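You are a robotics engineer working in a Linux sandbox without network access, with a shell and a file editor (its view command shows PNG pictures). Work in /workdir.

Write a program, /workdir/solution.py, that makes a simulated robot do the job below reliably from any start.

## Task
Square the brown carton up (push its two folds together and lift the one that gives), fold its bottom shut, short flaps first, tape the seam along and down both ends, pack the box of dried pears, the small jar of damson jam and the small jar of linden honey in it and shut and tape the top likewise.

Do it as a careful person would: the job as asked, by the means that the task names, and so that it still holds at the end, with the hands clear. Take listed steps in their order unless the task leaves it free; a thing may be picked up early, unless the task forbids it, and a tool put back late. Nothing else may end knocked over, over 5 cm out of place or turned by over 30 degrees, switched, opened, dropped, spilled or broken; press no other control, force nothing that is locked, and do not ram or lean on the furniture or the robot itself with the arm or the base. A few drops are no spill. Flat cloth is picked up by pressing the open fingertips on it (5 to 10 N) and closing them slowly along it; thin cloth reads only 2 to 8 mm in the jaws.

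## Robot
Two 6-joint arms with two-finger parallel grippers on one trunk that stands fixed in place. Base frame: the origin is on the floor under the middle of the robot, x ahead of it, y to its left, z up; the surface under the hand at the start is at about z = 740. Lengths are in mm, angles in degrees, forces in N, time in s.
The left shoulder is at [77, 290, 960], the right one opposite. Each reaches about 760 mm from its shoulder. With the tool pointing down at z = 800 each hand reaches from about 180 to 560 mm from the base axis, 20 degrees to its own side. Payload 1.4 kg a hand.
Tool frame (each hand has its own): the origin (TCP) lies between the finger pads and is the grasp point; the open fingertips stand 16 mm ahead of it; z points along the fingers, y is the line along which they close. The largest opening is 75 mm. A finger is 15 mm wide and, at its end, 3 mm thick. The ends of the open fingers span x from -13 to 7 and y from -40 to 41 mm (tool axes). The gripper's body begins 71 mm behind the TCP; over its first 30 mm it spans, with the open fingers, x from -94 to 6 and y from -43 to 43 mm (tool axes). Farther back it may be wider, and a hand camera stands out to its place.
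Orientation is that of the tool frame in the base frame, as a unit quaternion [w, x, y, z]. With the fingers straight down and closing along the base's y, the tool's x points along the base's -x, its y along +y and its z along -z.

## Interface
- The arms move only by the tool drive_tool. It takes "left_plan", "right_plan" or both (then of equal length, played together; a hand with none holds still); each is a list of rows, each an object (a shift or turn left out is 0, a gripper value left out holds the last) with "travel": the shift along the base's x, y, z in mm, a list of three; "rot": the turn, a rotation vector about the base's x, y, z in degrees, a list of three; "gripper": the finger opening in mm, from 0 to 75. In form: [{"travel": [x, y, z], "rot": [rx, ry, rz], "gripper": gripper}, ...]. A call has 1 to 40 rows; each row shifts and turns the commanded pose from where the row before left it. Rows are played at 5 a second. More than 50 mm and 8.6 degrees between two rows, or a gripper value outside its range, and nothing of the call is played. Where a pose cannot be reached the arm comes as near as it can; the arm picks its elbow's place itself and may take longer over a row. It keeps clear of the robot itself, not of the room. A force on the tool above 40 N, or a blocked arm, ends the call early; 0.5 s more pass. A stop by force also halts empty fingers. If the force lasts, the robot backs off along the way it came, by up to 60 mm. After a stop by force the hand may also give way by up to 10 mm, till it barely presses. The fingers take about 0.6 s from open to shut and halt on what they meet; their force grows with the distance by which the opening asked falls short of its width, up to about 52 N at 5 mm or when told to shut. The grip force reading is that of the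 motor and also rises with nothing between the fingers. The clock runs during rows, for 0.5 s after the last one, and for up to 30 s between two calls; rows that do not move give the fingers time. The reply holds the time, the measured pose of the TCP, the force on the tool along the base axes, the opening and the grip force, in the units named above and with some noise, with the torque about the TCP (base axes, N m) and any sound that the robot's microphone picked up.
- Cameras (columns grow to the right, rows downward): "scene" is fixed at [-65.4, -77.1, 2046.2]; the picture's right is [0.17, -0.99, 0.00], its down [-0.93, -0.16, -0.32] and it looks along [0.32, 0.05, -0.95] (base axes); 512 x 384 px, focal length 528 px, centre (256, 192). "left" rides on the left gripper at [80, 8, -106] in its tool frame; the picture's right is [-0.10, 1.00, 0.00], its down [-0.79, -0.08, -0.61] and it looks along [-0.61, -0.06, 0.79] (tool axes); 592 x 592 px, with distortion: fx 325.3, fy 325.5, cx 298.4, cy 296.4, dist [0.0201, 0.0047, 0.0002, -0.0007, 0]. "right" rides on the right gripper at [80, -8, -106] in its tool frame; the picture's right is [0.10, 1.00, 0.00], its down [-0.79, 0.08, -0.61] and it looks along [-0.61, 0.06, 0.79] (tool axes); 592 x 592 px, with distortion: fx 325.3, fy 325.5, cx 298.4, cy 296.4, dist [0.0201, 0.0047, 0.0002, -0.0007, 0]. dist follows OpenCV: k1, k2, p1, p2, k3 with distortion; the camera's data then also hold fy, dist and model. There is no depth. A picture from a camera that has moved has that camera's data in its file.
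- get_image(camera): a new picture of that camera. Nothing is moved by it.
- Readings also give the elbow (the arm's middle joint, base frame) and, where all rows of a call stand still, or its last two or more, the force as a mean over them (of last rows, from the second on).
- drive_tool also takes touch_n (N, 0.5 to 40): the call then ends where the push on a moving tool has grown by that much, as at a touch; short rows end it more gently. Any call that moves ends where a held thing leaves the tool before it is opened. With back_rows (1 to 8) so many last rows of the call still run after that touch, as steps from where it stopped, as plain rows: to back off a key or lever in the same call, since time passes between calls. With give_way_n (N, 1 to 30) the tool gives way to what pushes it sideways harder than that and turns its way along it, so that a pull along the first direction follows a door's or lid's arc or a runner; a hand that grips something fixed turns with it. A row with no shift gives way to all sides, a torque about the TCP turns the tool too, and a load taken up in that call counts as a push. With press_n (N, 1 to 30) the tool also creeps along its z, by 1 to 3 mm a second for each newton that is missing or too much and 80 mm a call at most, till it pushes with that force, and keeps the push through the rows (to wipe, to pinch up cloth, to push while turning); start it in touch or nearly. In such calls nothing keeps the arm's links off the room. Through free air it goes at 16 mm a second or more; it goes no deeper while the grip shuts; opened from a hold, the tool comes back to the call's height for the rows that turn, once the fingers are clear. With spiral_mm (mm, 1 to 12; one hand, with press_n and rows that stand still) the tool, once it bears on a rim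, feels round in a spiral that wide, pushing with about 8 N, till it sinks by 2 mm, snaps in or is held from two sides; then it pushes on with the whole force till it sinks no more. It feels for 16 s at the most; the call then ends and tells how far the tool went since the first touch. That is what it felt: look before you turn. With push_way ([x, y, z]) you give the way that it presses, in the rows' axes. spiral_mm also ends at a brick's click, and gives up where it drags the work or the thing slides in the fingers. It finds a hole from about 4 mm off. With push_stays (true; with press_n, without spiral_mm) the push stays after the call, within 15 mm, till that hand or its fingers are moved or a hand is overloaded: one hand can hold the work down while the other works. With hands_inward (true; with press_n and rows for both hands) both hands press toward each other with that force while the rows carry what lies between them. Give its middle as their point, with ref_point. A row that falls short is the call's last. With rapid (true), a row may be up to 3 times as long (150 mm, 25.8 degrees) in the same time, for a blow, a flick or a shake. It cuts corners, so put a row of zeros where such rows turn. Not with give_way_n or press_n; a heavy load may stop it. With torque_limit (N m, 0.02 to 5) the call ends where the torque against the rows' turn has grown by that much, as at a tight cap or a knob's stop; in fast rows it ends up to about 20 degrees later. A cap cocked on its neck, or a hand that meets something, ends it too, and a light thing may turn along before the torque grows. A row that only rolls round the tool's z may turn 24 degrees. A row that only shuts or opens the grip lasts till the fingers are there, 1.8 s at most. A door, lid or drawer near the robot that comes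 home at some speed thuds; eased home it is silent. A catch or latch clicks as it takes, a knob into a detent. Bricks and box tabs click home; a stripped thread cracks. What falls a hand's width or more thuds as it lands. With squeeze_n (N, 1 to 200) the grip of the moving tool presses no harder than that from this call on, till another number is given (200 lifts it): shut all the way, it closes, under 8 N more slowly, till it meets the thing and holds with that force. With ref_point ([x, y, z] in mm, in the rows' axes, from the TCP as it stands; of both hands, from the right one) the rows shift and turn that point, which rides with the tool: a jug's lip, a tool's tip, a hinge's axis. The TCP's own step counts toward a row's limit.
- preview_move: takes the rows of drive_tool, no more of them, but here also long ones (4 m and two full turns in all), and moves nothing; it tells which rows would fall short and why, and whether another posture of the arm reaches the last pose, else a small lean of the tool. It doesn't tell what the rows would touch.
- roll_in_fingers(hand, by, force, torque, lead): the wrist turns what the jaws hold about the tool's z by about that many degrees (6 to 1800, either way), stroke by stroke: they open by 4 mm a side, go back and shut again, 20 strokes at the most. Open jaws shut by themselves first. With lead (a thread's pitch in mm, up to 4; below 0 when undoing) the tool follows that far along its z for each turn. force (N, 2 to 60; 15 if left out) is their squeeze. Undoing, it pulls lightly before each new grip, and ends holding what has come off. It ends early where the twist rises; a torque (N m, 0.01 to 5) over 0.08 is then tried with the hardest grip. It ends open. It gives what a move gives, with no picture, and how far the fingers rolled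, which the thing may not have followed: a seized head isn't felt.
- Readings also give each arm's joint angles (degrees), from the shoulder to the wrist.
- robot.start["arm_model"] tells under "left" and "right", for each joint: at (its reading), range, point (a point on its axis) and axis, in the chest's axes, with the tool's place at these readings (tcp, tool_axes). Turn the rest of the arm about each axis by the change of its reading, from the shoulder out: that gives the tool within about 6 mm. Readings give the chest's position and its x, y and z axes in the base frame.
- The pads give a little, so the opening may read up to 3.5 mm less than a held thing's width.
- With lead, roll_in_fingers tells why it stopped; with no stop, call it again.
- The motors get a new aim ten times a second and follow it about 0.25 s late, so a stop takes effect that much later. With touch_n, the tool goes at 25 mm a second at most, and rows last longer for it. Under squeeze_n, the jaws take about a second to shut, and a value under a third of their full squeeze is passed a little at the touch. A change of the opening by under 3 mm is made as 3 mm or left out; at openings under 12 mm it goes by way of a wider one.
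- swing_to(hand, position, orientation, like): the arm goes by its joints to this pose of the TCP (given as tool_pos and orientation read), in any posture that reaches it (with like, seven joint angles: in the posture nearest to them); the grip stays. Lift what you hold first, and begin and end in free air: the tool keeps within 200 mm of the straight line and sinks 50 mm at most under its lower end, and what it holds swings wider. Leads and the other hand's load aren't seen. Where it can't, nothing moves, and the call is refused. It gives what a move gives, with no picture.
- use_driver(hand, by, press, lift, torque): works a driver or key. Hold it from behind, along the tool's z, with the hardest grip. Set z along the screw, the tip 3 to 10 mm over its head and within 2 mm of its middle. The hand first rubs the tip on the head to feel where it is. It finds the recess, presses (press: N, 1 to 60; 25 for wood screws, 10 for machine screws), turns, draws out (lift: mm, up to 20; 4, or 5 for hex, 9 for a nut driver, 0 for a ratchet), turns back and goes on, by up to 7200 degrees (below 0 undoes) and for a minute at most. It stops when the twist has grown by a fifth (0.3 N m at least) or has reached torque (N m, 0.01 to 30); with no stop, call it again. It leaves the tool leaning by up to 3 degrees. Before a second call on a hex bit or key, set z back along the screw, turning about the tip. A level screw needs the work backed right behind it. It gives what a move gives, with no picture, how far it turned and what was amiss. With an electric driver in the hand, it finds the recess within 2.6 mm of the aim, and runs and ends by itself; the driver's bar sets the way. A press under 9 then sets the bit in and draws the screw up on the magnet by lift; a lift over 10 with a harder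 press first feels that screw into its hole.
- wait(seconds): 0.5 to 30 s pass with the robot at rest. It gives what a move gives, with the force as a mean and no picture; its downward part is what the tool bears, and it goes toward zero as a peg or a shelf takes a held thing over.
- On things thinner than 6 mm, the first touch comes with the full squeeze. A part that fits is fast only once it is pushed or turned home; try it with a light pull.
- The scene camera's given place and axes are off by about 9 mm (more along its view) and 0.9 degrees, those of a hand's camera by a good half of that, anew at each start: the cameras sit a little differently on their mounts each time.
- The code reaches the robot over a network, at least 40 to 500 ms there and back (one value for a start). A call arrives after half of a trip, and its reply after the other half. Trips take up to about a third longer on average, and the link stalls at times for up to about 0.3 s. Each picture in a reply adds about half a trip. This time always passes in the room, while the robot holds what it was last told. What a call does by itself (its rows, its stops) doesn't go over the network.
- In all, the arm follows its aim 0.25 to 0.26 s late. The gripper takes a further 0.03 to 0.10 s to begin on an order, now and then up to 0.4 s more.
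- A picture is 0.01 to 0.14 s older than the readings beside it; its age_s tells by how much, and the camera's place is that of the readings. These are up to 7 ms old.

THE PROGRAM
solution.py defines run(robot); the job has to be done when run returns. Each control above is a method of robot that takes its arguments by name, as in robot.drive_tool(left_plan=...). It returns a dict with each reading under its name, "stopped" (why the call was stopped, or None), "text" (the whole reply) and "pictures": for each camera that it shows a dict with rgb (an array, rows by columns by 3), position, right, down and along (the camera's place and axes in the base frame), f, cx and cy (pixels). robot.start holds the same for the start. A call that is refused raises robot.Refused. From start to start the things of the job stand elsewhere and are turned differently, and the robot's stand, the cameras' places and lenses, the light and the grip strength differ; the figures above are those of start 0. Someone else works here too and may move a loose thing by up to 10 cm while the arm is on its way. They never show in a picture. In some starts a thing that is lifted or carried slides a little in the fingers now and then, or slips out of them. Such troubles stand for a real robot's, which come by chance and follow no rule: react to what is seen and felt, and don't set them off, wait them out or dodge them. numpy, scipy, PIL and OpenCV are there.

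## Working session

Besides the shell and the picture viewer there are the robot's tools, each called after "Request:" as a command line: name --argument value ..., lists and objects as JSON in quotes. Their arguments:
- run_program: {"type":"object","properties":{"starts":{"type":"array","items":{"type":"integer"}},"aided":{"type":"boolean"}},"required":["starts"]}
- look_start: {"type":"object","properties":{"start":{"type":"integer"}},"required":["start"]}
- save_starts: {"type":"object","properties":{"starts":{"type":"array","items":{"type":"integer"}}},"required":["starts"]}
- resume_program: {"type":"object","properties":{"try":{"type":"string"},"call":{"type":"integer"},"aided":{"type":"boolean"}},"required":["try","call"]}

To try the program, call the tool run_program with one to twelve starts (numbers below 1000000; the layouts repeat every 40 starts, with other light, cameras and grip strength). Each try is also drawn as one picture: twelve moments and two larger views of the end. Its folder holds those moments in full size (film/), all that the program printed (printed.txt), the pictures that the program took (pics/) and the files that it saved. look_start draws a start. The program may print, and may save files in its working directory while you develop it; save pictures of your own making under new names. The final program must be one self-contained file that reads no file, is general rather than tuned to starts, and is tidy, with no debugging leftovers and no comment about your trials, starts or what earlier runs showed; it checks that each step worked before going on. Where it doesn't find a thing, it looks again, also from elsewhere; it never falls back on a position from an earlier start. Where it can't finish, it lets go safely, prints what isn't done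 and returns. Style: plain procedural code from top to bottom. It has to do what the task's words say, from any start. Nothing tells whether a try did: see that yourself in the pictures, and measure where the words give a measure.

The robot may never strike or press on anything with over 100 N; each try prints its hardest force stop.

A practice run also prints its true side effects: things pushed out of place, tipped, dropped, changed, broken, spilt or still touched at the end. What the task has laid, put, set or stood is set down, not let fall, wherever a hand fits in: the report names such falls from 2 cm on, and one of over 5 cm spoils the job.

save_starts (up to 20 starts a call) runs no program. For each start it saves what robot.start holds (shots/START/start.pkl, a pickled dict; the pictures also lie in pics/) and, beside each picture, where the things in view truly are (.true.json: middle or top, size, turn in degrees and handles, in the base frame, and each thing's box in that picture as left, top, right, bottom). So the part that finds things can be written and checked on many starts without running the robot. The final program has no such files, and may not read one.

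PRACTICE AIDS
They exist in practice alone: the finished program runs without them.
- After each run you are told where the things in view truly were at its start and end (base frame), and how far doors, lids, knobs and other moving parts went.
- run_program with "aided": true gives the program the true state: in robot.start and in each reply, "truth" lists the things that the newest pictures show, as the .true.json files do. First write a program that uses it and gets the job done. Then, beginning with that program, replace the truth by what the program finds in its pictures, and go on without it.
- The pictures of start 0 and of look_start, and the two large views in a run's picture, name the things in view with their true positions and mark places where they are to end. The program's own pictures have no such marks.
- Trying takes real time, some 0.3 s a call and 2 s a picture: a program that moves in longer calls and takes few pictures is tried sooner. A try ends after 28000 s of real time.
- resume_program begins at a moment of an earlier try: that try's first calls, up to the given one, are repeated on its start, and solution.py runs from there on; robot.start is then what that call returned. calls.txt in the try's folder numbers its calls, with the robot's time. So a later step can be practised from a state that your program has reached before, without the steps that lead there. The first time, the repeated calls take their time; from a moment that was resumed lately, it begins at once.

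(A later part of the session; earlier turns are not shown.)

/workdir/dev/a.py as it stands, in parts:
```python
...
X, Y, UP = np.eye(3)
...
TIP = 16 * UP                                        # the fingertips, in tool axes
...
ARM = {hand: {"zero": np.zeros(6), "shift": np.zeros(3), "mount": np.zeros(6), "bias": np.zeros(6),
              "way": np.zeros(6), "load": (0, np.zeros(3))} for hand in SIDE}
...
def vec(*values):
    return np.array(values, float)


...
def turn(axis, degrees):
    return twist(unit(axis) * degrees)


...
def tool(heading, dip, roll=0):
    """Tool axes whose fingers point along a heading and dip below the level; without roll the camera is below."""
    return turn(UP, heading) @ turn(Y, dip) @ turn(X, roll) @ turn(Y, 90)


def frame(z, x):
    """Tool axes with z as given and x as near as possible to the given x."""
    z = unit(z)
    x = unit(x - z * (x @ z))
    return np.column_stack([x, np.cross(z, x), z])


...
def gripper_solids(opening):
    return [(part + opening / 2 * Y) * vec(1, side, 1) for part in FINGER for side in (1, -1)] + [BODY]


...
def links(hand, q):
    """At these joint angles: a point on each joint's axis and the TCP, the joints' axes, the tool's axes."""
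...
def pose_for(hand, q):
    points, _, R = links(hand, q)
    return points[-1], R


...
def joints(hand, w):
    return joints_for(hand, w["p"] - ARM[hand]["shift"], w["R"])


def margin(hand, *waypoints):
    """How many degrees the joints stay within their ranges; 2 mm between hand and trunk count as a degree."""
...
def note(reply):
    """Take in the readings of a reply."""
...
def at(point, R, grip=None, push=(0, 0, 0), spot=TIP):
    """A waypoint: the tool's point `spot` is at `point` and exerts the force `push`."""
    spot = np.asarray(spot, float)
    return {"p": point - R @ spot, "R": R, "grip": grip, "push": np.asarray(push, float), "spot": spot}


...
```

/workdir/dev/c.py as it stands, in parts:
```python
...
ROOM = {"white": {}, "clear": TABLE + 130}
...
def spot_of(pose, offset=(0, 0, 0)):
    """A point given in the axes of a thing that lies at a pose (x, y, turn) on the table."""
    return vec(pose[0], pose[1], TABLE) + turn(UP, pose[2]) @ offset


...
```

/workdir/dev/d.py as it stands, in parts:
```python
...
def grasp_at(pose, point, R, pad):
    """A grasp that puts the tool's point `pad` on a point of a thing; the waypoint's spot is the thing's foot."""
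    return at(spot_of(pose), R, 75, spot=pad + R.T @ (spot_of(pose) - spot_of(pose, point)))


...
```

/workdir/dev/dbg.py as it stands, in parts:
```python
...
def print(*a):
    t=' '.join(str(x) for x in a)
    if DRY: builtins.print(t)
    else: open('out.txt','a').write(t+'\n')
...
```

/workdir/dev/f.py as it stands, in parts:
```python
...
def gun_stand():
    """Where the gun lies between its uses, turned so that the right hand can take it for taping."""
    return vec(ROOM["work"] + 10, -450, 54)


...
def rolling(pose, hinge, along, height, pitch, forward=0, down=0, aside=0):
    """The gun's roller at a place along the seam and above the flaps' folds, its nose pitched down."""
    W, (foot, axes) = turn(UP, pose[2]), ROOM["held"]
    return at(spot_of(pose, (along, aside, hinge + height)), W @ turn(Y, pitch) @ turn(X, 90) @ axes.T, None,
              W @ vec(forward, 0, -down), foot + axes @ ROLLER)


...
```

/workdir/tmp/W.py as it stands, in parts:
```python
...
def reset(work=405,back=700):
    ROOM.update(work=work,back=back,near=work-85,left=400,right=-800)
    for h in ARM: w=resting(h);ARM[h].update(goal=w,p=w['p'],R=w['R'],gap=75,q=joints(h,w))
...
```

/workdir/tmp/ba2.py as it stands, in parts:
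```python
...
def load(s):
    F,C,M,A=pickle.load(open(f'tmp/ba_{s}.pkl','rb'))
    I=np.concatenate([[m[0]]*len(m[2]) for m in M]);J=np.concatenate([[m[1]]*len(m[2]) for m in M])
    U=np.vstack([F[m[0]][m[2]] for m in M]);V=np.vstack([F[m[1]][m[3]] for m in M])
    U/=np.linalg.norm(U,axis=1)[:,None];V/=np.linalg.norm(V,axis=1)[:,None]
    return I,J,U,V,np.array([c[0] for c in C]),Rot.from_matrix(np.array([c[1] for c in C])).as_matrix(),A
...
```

```bash
cd /workdir/tmp; cat > t33.py <<'E'
from W import *
for run in sorted(glob.glob('../runs/076*'))+glob.glob('../runs/075*')+glob.glob('../runs/069*'):
    LOG=pickle.load(open(run+'/log.pkl','rb'))
    for n,name,r,A in LOG:
        if 'meet the other' in r.get('text','') or ('075' in run and n in(317,319,320,324)) or ('069' in run and n in(318,319)):
            ARM.update(A);note(r);P=links('left',ARM['left']['motors'])[0];up=np.linspace(P[1],P[2],30);o=[]
            for p,R in(pose_for('right',ARM['right']['motors']),(ARM['right']['p'],ARM['right']['R'])):
                H=np.vstack(gripper_solids(22));d,i=cKDTree(up).query(H@R.T+p);j=d.argmin();o+=[round(d[j]),H[j],(p+R@TIP).round()]
            print(run[8:],n,*o,up[i[j]].round(),P[2].round())
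            if '076' in run: break
E
python3 t33.py
```

```text
076_start0 270 70 [-95. -41. -60.] [ 351.  131. 1014.] 72 [-94. -43. -60.] [ 354.  133. 1013.] [ 219.  218. 1123.] [ 242.  206. 1149.]
076_start11 336 57 [-95. -41. -50.] [ 285.  167. 1018.] 59 [-95. -41. -50.] [ 291.  166. 1010.] [ 175.  244. 1106.] [ 219.  222. 1172.]
076_start25 305 53 [-95. -41. -50.] [ 268.  173. 1015.] 48 [-95. -41. -50.] [ 259.  174. 1021.] [ 158.  248. 1107.] [ 200.  225. 1185.]
076_start36 287 53 [-95. -41. -50.] [ 251.  180. 1005.] 49 [-95. -41. -50.] [ 254.  180. 1000.] [ 150.  249. 1091.] [ 201.  220. 1183.]
076_start8 296 58 [-95. -41. -50.] [272. 165. 999.] 50 [-95. -41. -50.] [ 248.  170. 1013.] [ 153.  251. 1089.] [ 206.  223. 1181.]
075_start4 317 103 [-95. -41. -50.] [ 264.  150. 1003.] 90 [-95. -41. -50.] [ 260.  154. 1011.] [ 143.  259. 1097.] [ 188.  236. 1193.]
075_start4 319 89 [-95. -41. -50.] [ 255.  161. 1011.] 77 [-95. -41. -50.] [ 250.  166. 1017.] [ 142.  259. 1097.] [ 188.  236. 1194.]
075_start4 320 80 [-95. -41. -50.] [243. 173. 992.] 68 [-95. -41. -50.] [238. 178. 998.] [ 135.  263. 1081.] [ 188.  236. 1194.]
075_start4 324 105 [-95. -41. -50.] [254. 165. 945.] 90 [-95. -41. -50.] [244. 173. 952.] [ 120.  270. 1049.] [ 188.  237. 1194.]
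069_start4 318 67 [-95. -41. -50.] [ 271.  154. 1034.] 55 [-95.  11. -50.] [ 264.  159. 1041.] [ 150.  254. 1092.] [ 201.  227. 1185.]
069_start4 319 59 [-95. -41. -50.] [ 262.  166. 1018.] 47 [-95. -11. -50.] [ 255.  171. 1025.] [ 150.  254. 1092.] [ 201.  227. 1185.]
```

```bash
cd /workdir/tmp && cat > t34.py <<'E'
from W import *
import L
H22=np.unique(np.vstack(gripper_solids(22)),axis=0)
def held(work,tilt,u):
    reset(work,work+142);ROOM['gun']=gs=gun_stand();nose=turn(UP,gs[2])@X
    g=grasp_at(gs,vec(u,-18,7),frame(nose*np.tan(np.radians(tilt))-UP,nose),TIP);ROOM['held']=(g['spot'],g['R'].T@turn(UP,gs[2]))
def near_scores(p,h,le,st):
    P=links('left',joints('left',le))[0];up=np.linspace(P[1],P[2],15);o=[]
    for s in st:
        w=rolling(p,h,*s);Q=links('right',joints('right',w))[0]
        du=np.linalg.norm((H22@w['R'].T+w['p'])[:,None]-up,axis=2).min();dm=np.hypot(Q[3:5,0]+30,(np.abs(Q[3:5,1])-40).clip(0)).min()-30
        o.append((margin('right',w),(du-58)/2,(dm-48)/2))
    return np.min(o,axis=0)
def score(work,y,psi,h):
    p=vec(work,y,psi);le=at(spot_of(p,(-40,56,h+9)),tool(psi-33,45,-30));lf=[at(spot_of(p,(-35,0,h+z)),tool(psi,54)) for z in(8,62)]
    a=max(((near_scores(p,h,le,[(-106,24,k),(-123,10,k),(-123,-9,k)]),k) for k in range(4,37,4)),key=lambda t:t[0].min())
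    b=max(((near_scores(p,h,le,[(-116,-40,k),(-126,-38,k)]),k) for k in range(4,41,4)),key=lambda t:t[0].min())
    far=[margin('right',rolling(p,h,*s)) for s in((150,-30,104),(116,-44,108),(28,16,98),(22,16,60),(22,16,35),(0,16,max(a[1],20)))]
    l=margin('left',le,*lf)
    return min(l,min(far),a[0].min(),b[0].min()),round(l),np.round(far).astype(int),a[0].round().astype(int),a[1],b[0].round().astype(int),b[1]
if __name__=='__main__':
  for work in(385,420):
   for h in(171,105):
    for tilt in(0,-8,-16):
      held(work,tilt,-50)
      r=max(((score(work,y,psi,h),y,psi) for y in(-60,-90,-120,-150) for psi in range(-44,-73,-4)),key=lambda t:t[0][0]);print(work,h,tilt,r[1:],round(r[0][0]),*r[0][1:],flush=True)
E
time python3 t34.py
```

```text
385 171 0 (-150, -56) 18 36 [31 33 38 30 21 23] [29 22 18] 36 [18 31 21] 40
385 171 -8 (-90, -52) 17 49 [24 19 33 27 23 25] [24 23 17] 36 [17 30 19] 40
385 171 -16 (-60, -44) 3 43 [ 7  3 22 24 19 20] [13 43 20] 36 [ 4 48 22] 40
385 105 0 (-120, -64) 6 45 [27 20 23 22 22 23] [10  8 27] 36 [ 6 23 28] 40
385 105 -8 (-60, -56) 1 44 [ 8  1 23 22 10 11] [ 7 10 20] 36 [ 1 20 22] 40
385 105 -16 (-60, -48) -13 34 [ -8 -13   2   6  -4  -3] [-4 35 19] 36 [-10  34   5] 4
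420 171 0 (-120, -48) 24 37 [31 33 47 35 24 25] [33 31 26] 36 [26 39 29] 40
420 171 -8 (-60, -48) 19 48 [28 23 41 34 29 30] [26 20 27] 36 [19 28 29] 40
420 171 -16 (-60, -48) 6 48 [10  6 22 27 21 21] [15 28 33] 36 [ 7 35 35] 40
420 105 0 (-120, -56) 13 45 [32 26 33 24 21 23] [18 20 30] 36 [13 33 32] 40
420 105 -8 (-60, -56) 6 49 [11  6 23 24 12 13] [14 11 34] 36 [ 7 24 36] 40
420 105 -16 (-60, -48) -9 51 [-3 -8  4  6 -2 -1] [-3 34 33] 36 [-9 36 19] 4
real	0m7.793s
user	0m7.911s
sys	0m0.044s
```

```bash
cd /workdir && ls && wc -l dev/*.py && cat mk.sh ss.sh oo.sh fm.sh
```

```text
__pycache__
dev
dev_bak075
fm.sh
lg.py
mk.sh
o.sh
oo.sh
pics
runs
shots
solution.py
ss.sh
start0
sv.sh
tmp
zv.sh
  317 dev/a.py
  115 dev/b.py
  251 dev/c.py
  421 dev/d.py
  102 dev/dbg.py
   32 dev/dry.py
  189 dev/e.py
  139 dev/f.py
   81 dev/g.py
   40 dev/geo.py
   63 dev/h.py
   64 dev/kin.py
  143 dev/move.py
   30 dev/x.py
   25 dev/x0.py
   11 dev/x1.py
   17 dev/x2.py
   16 dev/x_sq.py
 2056 total
cd /workdir; cat $(ls dev/[a-h].py) dev/dbg.py "$@" > solution.py; [ -n "$NODRY" ] && python3 -m py_compile solution.py || python3 dev/dry.py
# short status of a batch
cd /workdir; n=${1:-$(ls runs | tail -1 | cut -c1-3)}; for d in runs/${n}_*; do echo "== $d $(grep MARK $d/out.txt | awk '{printf "%s@%s ",$2,$4}')"; grep -E "^Trouble|FAILED|ALL DONE|^END|^run line|could not be drawn" $d/out.txt | cut -c1-${W:-150} | uniq -c | cut -c7-; done
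# out.txt of all starts of the latest (or given) run
cd /workdir; n=${1:-$(ls runs | tail -1 | cut -c1-3)}; for d in runs/${n}_*; do echo "== $d"; cut -c1-${W:-230} $d/out.txt | tail -${T:-60}; done
# film montage: fm.sh run first last [cols] [scale] [x0 y0 x1 y1]
cd /workdir/tmp; python3 - "$@" <<'P'
from L import *
a=sys.argv[1:];F=sorted(glob.glob(sorted(glob.glob(f'../runs/{a[0]}*'))[0]+'/film/*'))[int(a[1]):int(a[2])+1]
x0,y0,x1,y1=map(int,a[5:9]) if len(a)>5 else (0,0,9999,9999)
grid([text(cv2.imread(f)[y0:y1,x0:x1],f.split('_')[-1][:-4]) for f in F],int(a[3]) if len(a)>3 else 4,float(a[4]) if len(a)>4 else 0.6)
P
```

```bash
cd /workdir && cat dev/a.py dev/b.py
```

```text
"""Square up a flat carton, shut and tape its bottom, pack three things in it, shut and tape its top."""
import itertools
import re

import cv2
import numpy as np
from scipy.optimize import least_squares, minimize
from scipy.spatial.transform import Rotation

X, Y, UP = np.eye(3)
TABLE = 740.0
SIDE = {"left": 1.0, "right": -1.0}
TIP = 16 * UP                                        # the fingertips, in tool axes
JOINT_LOW = np.array([-148.0, -88, 33, -88, 2, -118])
JOINT_HIGH = np.array([173.0, 118, 175, 88, 178, 118])
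LAG = np.array([0.36, 0.5, 0.5, 0.87, 0.82, 0.78])   # degrees by which friction holds an unloaded motor back
PLAY = np.array([0.19, 0.03, 0, 0.03, 0.1, 0.09])    # degrees by which a joint trails its motor
SOFT = np.array([0.72, 0.72, 0.72, 5.7, 5.7, 5.7])   # degrees that a motor gives for each N m
SAG = np.array([0.05, 0.05, 0.05, 0.38, 0.54, 0.3])  # degrees that a joint bends behind its motor for each N m
ARM = {hand: {"zero": np.zeros(6), "shift": np.zeros(3), "mount": np.zeros(6), "bias": np.zeros(6),
              "way": np.zeros(6), "load": (0, np.zeros(3))} for hand in SIDE}


class Trouble(Exception):
    """A step did not work."""


# ---------------------------------------------------------------- geometry

def vec(*values):
    return np.array(values, float)


def length(v):
    return float(np.linalg.norm(v))


def unit(v):
    return np.asarray(v, float) / length(v)


def wrap(angle, period=360):
    return (angle + period / 2) % period - period / 2


def bearing(v):
    return float(np.degrees(np.arctan2(v[1], v[0])))


def twist(degrees):
    """The rotation matrix of a rotation vector."""
    return cv2.Rodrigues(np.radians(degrees))[0]


def turn(axis, degrees):
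    return twist(unit(axis) * degrees)


def turn_between(start, end):
    return Rotation.from_matrix(end @ start.T).as_rotvec(degrees=True)


def tool(heading, dip, roll=0):
    """Tool axes whose fingers point along a heading and dip below the level; without roll the camera is below."""
    return turn(UP, heading) @ turn(Y, dip) @ turn(X, roll) @ turn(Y, 90)


def frame(z, x):
    """Tool axes with z as given and x as near as possible to the given x."""
    z = unit(z)
    x = unit(x - z * (x @ z))
    return np.column_stack([x, np.cross(z, x), z])


def block(xs, ys, zs):
    return np.array(list(itertools.product(xs, ys, zs)), float)


def drum(radius, low, high):
    return np.array([(radius * np.cos(a), radius * np.sin(a), z) for a in np.arange(20) * np.pi / 10 for z in (low, high)])


# ---------------------------------------------------------------- the arms

FINGER = [np.vstack([block((-7, 7), (0, 3), (16,)), block((-55, 7), (0, 16), (-35,))]),
          np.vstack([block((-55, 7), (0, 16), (-35,)), block((-95, 7), (0, 30), (-60, -50))])]
BODY = block((-94, 6), (-43, 43), (-85, -60))
MOTOR = drum(34, -200, -85) - 44 * X
BOOM = np.vstack([block((0,), (-10, 10), (-130, -115)), block((70, 100), (-22, 22), (-127, -97))])


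def placed(solids, p, R):
    return [solid @ R.T + p for solid in solids]


def gripper_solids(opening):
    return [(part + opening / 2 * Y) * vec(1, side, 1) for part in FINGER for side in (1, -1)] + [BODY]


HAND = np.unique(np.vstack([(solid[:, None] + solid).reshape(-1, 3) / 2 for solid in gripper_solids(50) + [BOOM]] + [MOTOR]), axis=0)


def joints_for(hand, p, R):
    """Joint angles for a tool pose; the elbow's falls below its range where the pose is too far."""
    s = SIDE[hand]
    w = p - R @ vec(44, 0, 166.25) - vec(60, 300 * s, 960)
    local = turn(UP, -bearing(w)) @ R
    yaw = np.degrees(np.arcsin(np.clip(local[1, 2], -1, 1)))
    pitch = np.arctan2(-local[2, 2], local[0, 2])
    r = np.hypot(w[0], w[1]) - 20 - 74 * np.cos(pitch)
    h = w[2] + 74 * np.sin(pitch)
    d = np.hypot(r, h)
    elbow = np.arccos(np.clip((d * d - 264 ** 2 - 252.24 ** 2) / (2 * 264 * 252.24), -1, 1))
    q2 = 90 - np.degrees(np.arctan2(h, r) + np.arctan2(252.24 * np.sin(elbow), 264 + 252.24 * np.cos(elbow)))
    q3 = np.degrees(elbow) + 13.76
    y = turn(UP, -yaw) @ turn(Y, -np.degrees(pitch)) @ local[:, 1]
    return vec(-s * bearing(w), q2, q3 - max(0.0, d - 516.24), np.degrees(pitch) - q2 - q3 + 90, 90 + s * yaw,
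               -s * bearing(y[1:]))


def links(hand, q):
    """At these joint angles: a point on each joint's axis and the TCP, the joints' axes, the tool's axes."""
    s = SIDE[hand]
    base = turn(UP, -s * q[0])
    upper = base @ turn(Y, q[1])
    fore = upper @ turn(Y, q[2] - 90)
    wrist = fore @ turn(Y, q[3])
    R = wrist @ tool(s * (q[4] - 90), 0, -s * q[5])
    points = np.cumsum([vec(60, 300 * s, 960), 20 * base @ X, 264 * upper @ UP, fore @ vec(245, 0, 60), 74 * wrist @ X,
                        60 * R @ UP, R @ vec(44, 0, 106.25)], axis=0)
    return points, np.array([-s * UP, base @ Y, base @ Y, base @ Y, s * wrist @ UP, -s * R @ UP]), R


def pose_for(hand, q):
    points, _, R = links(hand, q)
    return points[-1], R


def give(hand, q, w=None):
    """Under weight, load and push: how far each joint lies off its motor, each motor off its command, and its lag."""
    points, axes, R = links(hand, q)
    weight, middle = ARM[hand]["load"]

    def torque(point, force):
        return np.cross(axes, point - points[:6]) @ force / 1000

    own = sum(torque((points[i] + points[i + 1]) / 2, -n * UP) * (np.arange(6) <= i)
              for i, n in enumerate((0, 13, 9, 6, 4, 5)))
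    outer = torque(points[-1] + R @ middle, -weight * UP)
    if w:
        outer = outer + torque(points[-1] + R @ w["spot"], -w["push"])
    slack = vec(0, 0.29, 0, 0, 0, 0) * np.tanh(own + outer)
    return ARM[hand]["zero"] + SAG * (own + outer) + slack, SOFT * outer + 0.03 * own, LAG + 0.09 * np.abs(own + outer)


def true_pose(hand, q):
    p, R = pose_for(hand, q)
    return p + ARM[hand]["shift"], R


def joints(hand, w):
    return joints_for(hand, w["p"] - ARM[hand]["shift"], w["R"])


def margin(hand, *waypoints):
    """How many degrees the joints stay within their ranges; 2 mm between hand and trunk count as a degree."""
    q = np.array([joints(hand, w) for w in waypoints]) - ARM[hand]["zero"]
    x, y, z = np.vstack([HAND @ w["R"].T + w["p"] for w in waypoints]).T
    chest = np.hypot((x - 155).clip(0), (np.abs(z - 867) - 28).clip(0)).min() - 14
    shoulder = np.sqrt((x - 60) ** 2 + (np.abs(y) - 300) ** 2 + (z - 990).clip(0) ** 2).min() - 70
    return min((q - JOINT_LOW).min(), (JOINT_HIGH - q).min(), chest / 2, shoulder / 2)


def note(reply):
    """Take in the readings of a reply."""
    for hand, arm in ARM.items():
        read = Rotation.from_quat(np.roll(reply[hand + "_orientation"], -1)).as_matrix()
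        arm["read"] = (vec(*reply[hand + "_tool_pos"]), read)
        arm["motors"] = np.delete(vec(*reply[hand + "_joint angles"]), 2)
        arm["q"] = arm["motors"] + give(hand, arm["motors"], arm.get("goal"))[0] - PLAY * arm["way"]
        arm["p"], arm["R"] = true_pose(hand, arm["q"])
        arm["gap"] = reply[hand + "_opening"]
        arm["force"] = vec(*reply[hand + "_wrist_force"])


def where(hand, spot=TIP):
    return ARM[hand]["p"] + ARM[hand]["R"] @ spot


def start_afresh(hand):
    """Go on from where the hand is, as the robot does after a stop."""
    arm = ARM[hand]
    arm.update(aim=arm["read"], goal=at(where(hand), arm["R"]), way=np.zeros(6))


def at(point, R, grip=None, push=(0, 0, 0), spot=TIP):
    """A waypoint: the tool's point `spot` is at `point` and exerts the force `push`."""
    spot = np.asarray(spot, float)
    return {"p": point - R @ spot, "R": R, "grip": grip, "push": np.asarray(push, float), "spot": spot}


def moved(w, shift=(0, 0, 0), grip=None, push=(0, 0, 0)):
    return dict(w, p=w["p"] + shift, grip=grip, push=np.asarray(push, float))


def between(a, b, t):
    spot = b["spot"]
    return at((1 - t) * (a["p"] + a["R"] @ spot) + t * (b["p"] + b["R"] @ spot),
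              twist(t * turn_between(a["R"], b["R"])) @ a["R"], b["grip"], (1 - t) * a["push"] + t * b["push"], spot)


def swing(hand, w, start=None):
    """Waypoints that lead to w with all joints turning evenly."""
    a, b = joints(hand, start or ARM[hand]["goal"]), joints(hand, w)
    n = int(np.abs(b - a).max() / 15) + 1
    return [at(*true_pose(hand, a + (b - a) * i / n), w["grip"], spot=(0, 0, 0)) for i in range(1, n)] + [w]


def play(robot, aims):
    """Drive through the commands (place, axes, opening) of one or both hands; gives the replies' text."""
    done, count, text = 0, len(next(iter(aims.values()))), ""
    while done < count:
        plans, sources = {hand: [] for hand in aims}, []
        while done < count:
            shifts = {hand: aims[hand][done][0] - ARM[hand]["aim"][0] for hand in aims}
            turns = {hand: turn_between(ARM[hand]["aim"][1], aims[hand][done][1]) for hand in aims}
            n = 1 + int(max(max(length(shifts[hand]) / 49, length(turns[hand]) / 8.5) for hand in aims))
            if len(sources) + n > 40:
                break
            for hand in aims:
                p, R, opening = aims[hand][done]
                row = {"travel": (shifts[hand] / n).tolist(), "rot": (turns[hand] / n).tolist()}
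                plans[hand] += [row if opening is None else dict(row, gripper=float(opening))] * n
                ARM[hand]["aim"] = (p, R)
            sources += [done] * n
            done += 1
        reply = robot.drive_tool(**{hand + "_plan": rows for hand, rows in plans.items()})
        note(reply)
        text += reply["text"]
        stop = reply["stopped"] or "".join(line for line in reply["text"].splitlines() if "out of reach" in line)
        if stop:
            let_go = re.search(r"row (\d+).*left the tool", stop)
            for hand in aims:
                start_afresh(hand)
            if not let_go or any(ARM[hand]["load"][0] and ARM[hand]["gap"] < 12 for hand in aims):
                raise Trouble("a move was stopped (%s)" % stop)
            done = sources[min(int(let_go.group(1)), len(sources)) - 1]
    return text


def command(hand, q, w, way):
    """The pose to ask for so that the soft joints, turning this way, come to q."""
    bend, yielding, lag = give(hand, q, w)
    led = q - bend - yielding + (lag + PLAY) * way + ARM[hand]["bias"]
    return pose_for(hand, np.clip(led, JOINT_LOW + vec(1, 1, -12, 1, 1, 1), JOINT_HIGH - 1)) + (w["grip"],)


def rows_for(a, b, speed, spin):
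    """How many rows a step takes; one that ends in a first touch is slow."""
    if b["push"].any() and not a["push"].any():
        speed = min(speed, 28)
    seconds = max(length(b["p"] - a["p"]) / speed, length(turn_between(a["R"], b["R"])) / spin)
    return int(5 * seconds + length(b["push"] - a["push"]) / 2.5 + 0.999) or 1


def go(robot, left=None, right=None, speed=150, spin=35, exact=False):
    """Play the waypoints of one or both hands. With `exact`, in free air, take out the error at the end."""
    paths = {hand: [w] if isinstance(w, dict) else list(w) for hand, w in (("left", left), ("right", right)) if w}
    count = max(len(path) for path in paths.values()) + (2 if exact else 0)
    paths = {hand: [ARM[hand]["goal"]] + path + path[-1:] * (count - len(path)) for hand, path in paths.items()}
    aims, ways = {hand: [] for hand in paths}, {hand: ARM[hand]["way"] for hand in paths}
    last = {hand: joints(hand, path[0]) for hand, path in paths.items()}
    for k in range(count):
        n = max(rows_for(*path[k:k + 2], speed, spin) for path in paths.values())
        for (hand, path), i in itertools.product(paths.items(), range(n)):
            w = between(path[k], path[k + 1], (i + 1) / n)
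            q = joints(hand, w)
            if margin(hand, w) < -5:
                raise Trouble("the %s hand cannot reach %s" % (hand, w["p"].round()))
            ways[hand] = np.clip(ways[hand] + (q - last[hand]) / 0.15, -1, 1)
            aims[hand].append(command(hand, q, w, ways[hand]))
            last[hand] = q
    state = {hand: {"goal": dict(path[-1], grip=None), "way": ways[hand]} for hand, path in paths.items()}
    for hand in paths:
        ARM[hand].update(state[hand])
    text = play(robot, aims)
    for hand in paths:
        ARM[hand].update(state[hand])
    if exact:
        settle(robot, last)
    return text


def settle(robot, goals):
    """Lead on the joints that stopped short of their goals, and lead back those that ran past them."""
    for _ in range(3):
        aims = {}
        for hand, q in goals.items():
            arm = ARM[hand]
            goal, short = arm["goal"], np.clip(q - arm["q"], -1.5, 1.5)
            if length(goal["p"] + goal["R"] @ goal["spot"] - where(hand, goal["spot"])) > 2.5:
                back = (short * arm["way"] <= 0) & (np.abs(short) > 0.2)
                arm["way"] = np.where(back, 0.5 * np.sign(short), arm["way"])
                arm["bias"] = np.clip(arm["bias"] + np.where(back, 0.4, 0.7) * short, -1.5, 1.5)
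                aims[hand] = [command(hand, q, goal, arm["way"])] * 3
        if aims:
            play(robot, aims)


def grip(robot, hand, opening, squeeze=200):
    """Move the fingers alone; gives the opening that they come to."""
    note(robot.drive_tool(**{hand + "_plan": [{"gripper": float(opening)}] * 4}, squeeze_n=squeeze))
    return ARM[hand]["gap"]


def pause(robot, seconds):
    note(robot.wait(seconds=seconds))


# ---------------------------------------------------------------- cameras

def arm_solids(hand, own):
    """The arm's parts as convex solids; to its own camera, only those ahead of it."""
    arm = ARM[hand]
    solids = placed(gripper_solids(arm["gap"]) + ([] if own else [MOTOR, BOOM]), arm["p"], arm["R"])
    if not own:
        points, cube = links(hand, arm["q"])[0] + arm["shift"], block((-40, 40), (-40, 40), (-40, 40))
        solids += [np.vstack([points[i] + cube, points[i + 1] + cube]) for i in (1, 2, 3)]
    return solids


def pixels(view, points):
    """Columns, rows and depths of points in a view."""
    local = (points - view["place"]) @ view["axes"]
    depth = local[..., 2]
    return view["centre"] + view["f"] * local[..., :2] / np.maximum(depth, 10)[..., None], depth


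def outline(view, solids, corner=(0, 0), size=None):
    """The pixels that convex solids cover in a view, or in a part of it."""
    mask = np.zeros(size or view["rgb"].shape[:2], np.uint8)
    for solid in solids:
        spots, depth = pixels(view, solid)
        if depth.max() > 10:
            cv2.fillConvexPoly(mask, cv2.convexHull(np.int32((spots - corner) * 16)), 1, shift=4)
    return mask


def camera_pose(shot):
    """Where a hand's camera truly was, given its place by the readings and the arm's state then."""
    hand, motors = shot["camera"], shot["motors"]
    p0, R0 = pose_for(hand, motors)
    p, R = true_pose(hand, motors + shot["bend"] + ARM[hand]["zero"])
    mount = ARM[hand]["mount"]
    return p + R @ (R0.T @ (shot["told"][0] - p0) + mount[:3]), R @ twist(mount[3:]) @ R0.T @ shot["told"][1]


def take(robot, camera):
    """A hand's picture, freed of distortion, with its camera's data and the pixels that the arms do not hide."""
    picture, arm = robot.get_image(camera=camera)["pictures"][camera], ARM[camera]
    f, centre = picture["f"], vec(picture["cx"], picture["cy"])
    lens, plain = (vec((f, 0, centre[0]), (0, fy, centre[1]), (0, 0, 1)) for fy in (picture.get("fy", f), f))
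    rgb = cv2.undistort(np.ascontiguousarray(picture["rgb"]), lens, vec(*picture.get("dist", np.zeros(5))), None, plain)
    axes = Rotation.from_matrix(np.column_stack([picture[k] for k in ("right", "down", "along")])).as_matrix()
    view = {"camera": camera, "rgb": rgb, "f": f, "centre": centre, "told": (vec(*picture["position"]), axes),
            "motors": arm["motors"], "bend": arm["q"] - arm["motors"] - arm["zero"]}
    view["place"], view["axes"] = camera_pose(view)
    hands = [camera] if arm["load"][0] else ARM
    hidden = outline(view, [solid for hand in hands for solid in arm_solids(hand, hand == camera)])
    view["open"] = (cv2.dilate(hidden, np.ones((13, 13), np.uint8)) == 0) & rgb.any(axis=2)
    return view


def matches(views):
    """Pairs of sight lines, in their cameras' axes, that show the same detail in two views."""
    sift, found, pairs = cv2.SIFT_create(1500, contrastThreshold=0.02), [], []
    for view in views:
        mask = cv2.erode(np.uint8(view["open"]), np.ones((25, 25), np.uint8))
        keys, traits = sift.detectAndCompute(cv2.cvtColor(view["rgb"], cv2.COLOR_RGB2GRAY), mask)
        spots = (vec(*[key.pt for key in keys]).reshape(-1, 2) - view["centre"]) / view["f"]
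        found.append((spots, np.sqrt(traits / traits.sum(1, keepdims=True)) if keys else None))
    for i, j in itertools.combinations(range(len(views)), 2):
        if min(len(found[i][0]), len(found[j][0])) < 12:
            continue
        apart = 1 - found[i][1] @ found[j][1].T
        best, two = apart.argmin(1), np.partition(apart, 1, axis=1)
        good = (two[:, 0] < 0.56 * two[:, 1]) & (apart.argmin(0)[best] == np.arange(len(best)))
        u, v = found[i][0][good], found[j][0][best[good]]
        agree = cv2.findEssentialMat(u, v, np.eye(3), cv2.RANSAC, 0.999, 0.003)[1] if len(u) >= 12 else None
        if agree is not None and np.count_nonzero(agree) >= 12:
            kept = np.flatnonzero(agree)
            pairs += [(i, j, unit([*u[k], 1]), unit([*v[k], 1])) for k in kept[::1 + len(kept) // 60]]
    return [np.array(column) for column in zip(*pairs)]


def set_errors(errors):
    """Put in each arm's joint zeros, shift and camera mount; a hand that points down ahead reads nearly true."""
    ahead = vec(-10, 20, 85, 75, 90, -10)
    for hand, own in zip(ARM, errors.reshape(2, 15)):
        ARM[hand].update(zero=own[:6], mount=own[9:])
        ARM[hand]["shift"] = own[6:9] + pose_for(hand, ahead)[0] - pose_for(hand, ahead + give(hand, ahead)[0])[0]


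def calibrate(views, pairs, touches=()):
    """Find the arms' errors that make paired sight lines meet, and put touching fingertips on the table.

    Gives the points where the lines meet, or None if they do not."""
    if not pairs or len(pairs[0]) < 200:
        return None
    first, second, u0, v0 = pairs
    usual = np.tile([0.2, 0.2, 0.2, 3, 3, 3, 2.5, 2.5, 2.5, 3.5, 3.5, 3.5, 0.35, 0.35, 0.35], 2)

    def lines(x):
        set_errors(x * usual)
        places, axes = (np.array(column) for column in zip(*map(camera_pose, views)))
        u, v = np.einsum("nij,nj->ni", axes[first], u0), np.einsum("nij,nj->ni", axes[second], v0)
        base, normal = places[second] - places[first], np.cross(u, v)
        miss = 325 * (normal * base).sum(1) / np.sqrt((np.cross(base, u) ** 2 + np.cross(base, v) ** 2).sum(1))
        spread = (normal ** 2).sum(1)
        return miss, spread, places[first] + u * ((np.cross(base, v) * normal).sum(1) / spread)[:, None]

    def costs(x, blur):
        miss = lines(x)[0] / blur
        tips = [true_pose(hand, q + ARM[hand]["zero"]) for hand, q in touches]
        heights = [(p + R @ TIP)[2] - TABLE for p, R in tips]
        return np.r_[np.sign(miss) * np.sqrt(np.log1p(miss ** 2) * 600 / len(miss)), 1.5 * np.array(heights), x]

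    x = np.zeros(30)
    for blur in (10, 3, 1):
        x = least_squares(costs, x, args=(blur,), max_nfev=12).x
    miss, spread, points = lines(x)
    return points[(np.abs(miss) < 1) & (spread > 0.04)] if np.median(np.abs(miss)) < 0.7 else None
```

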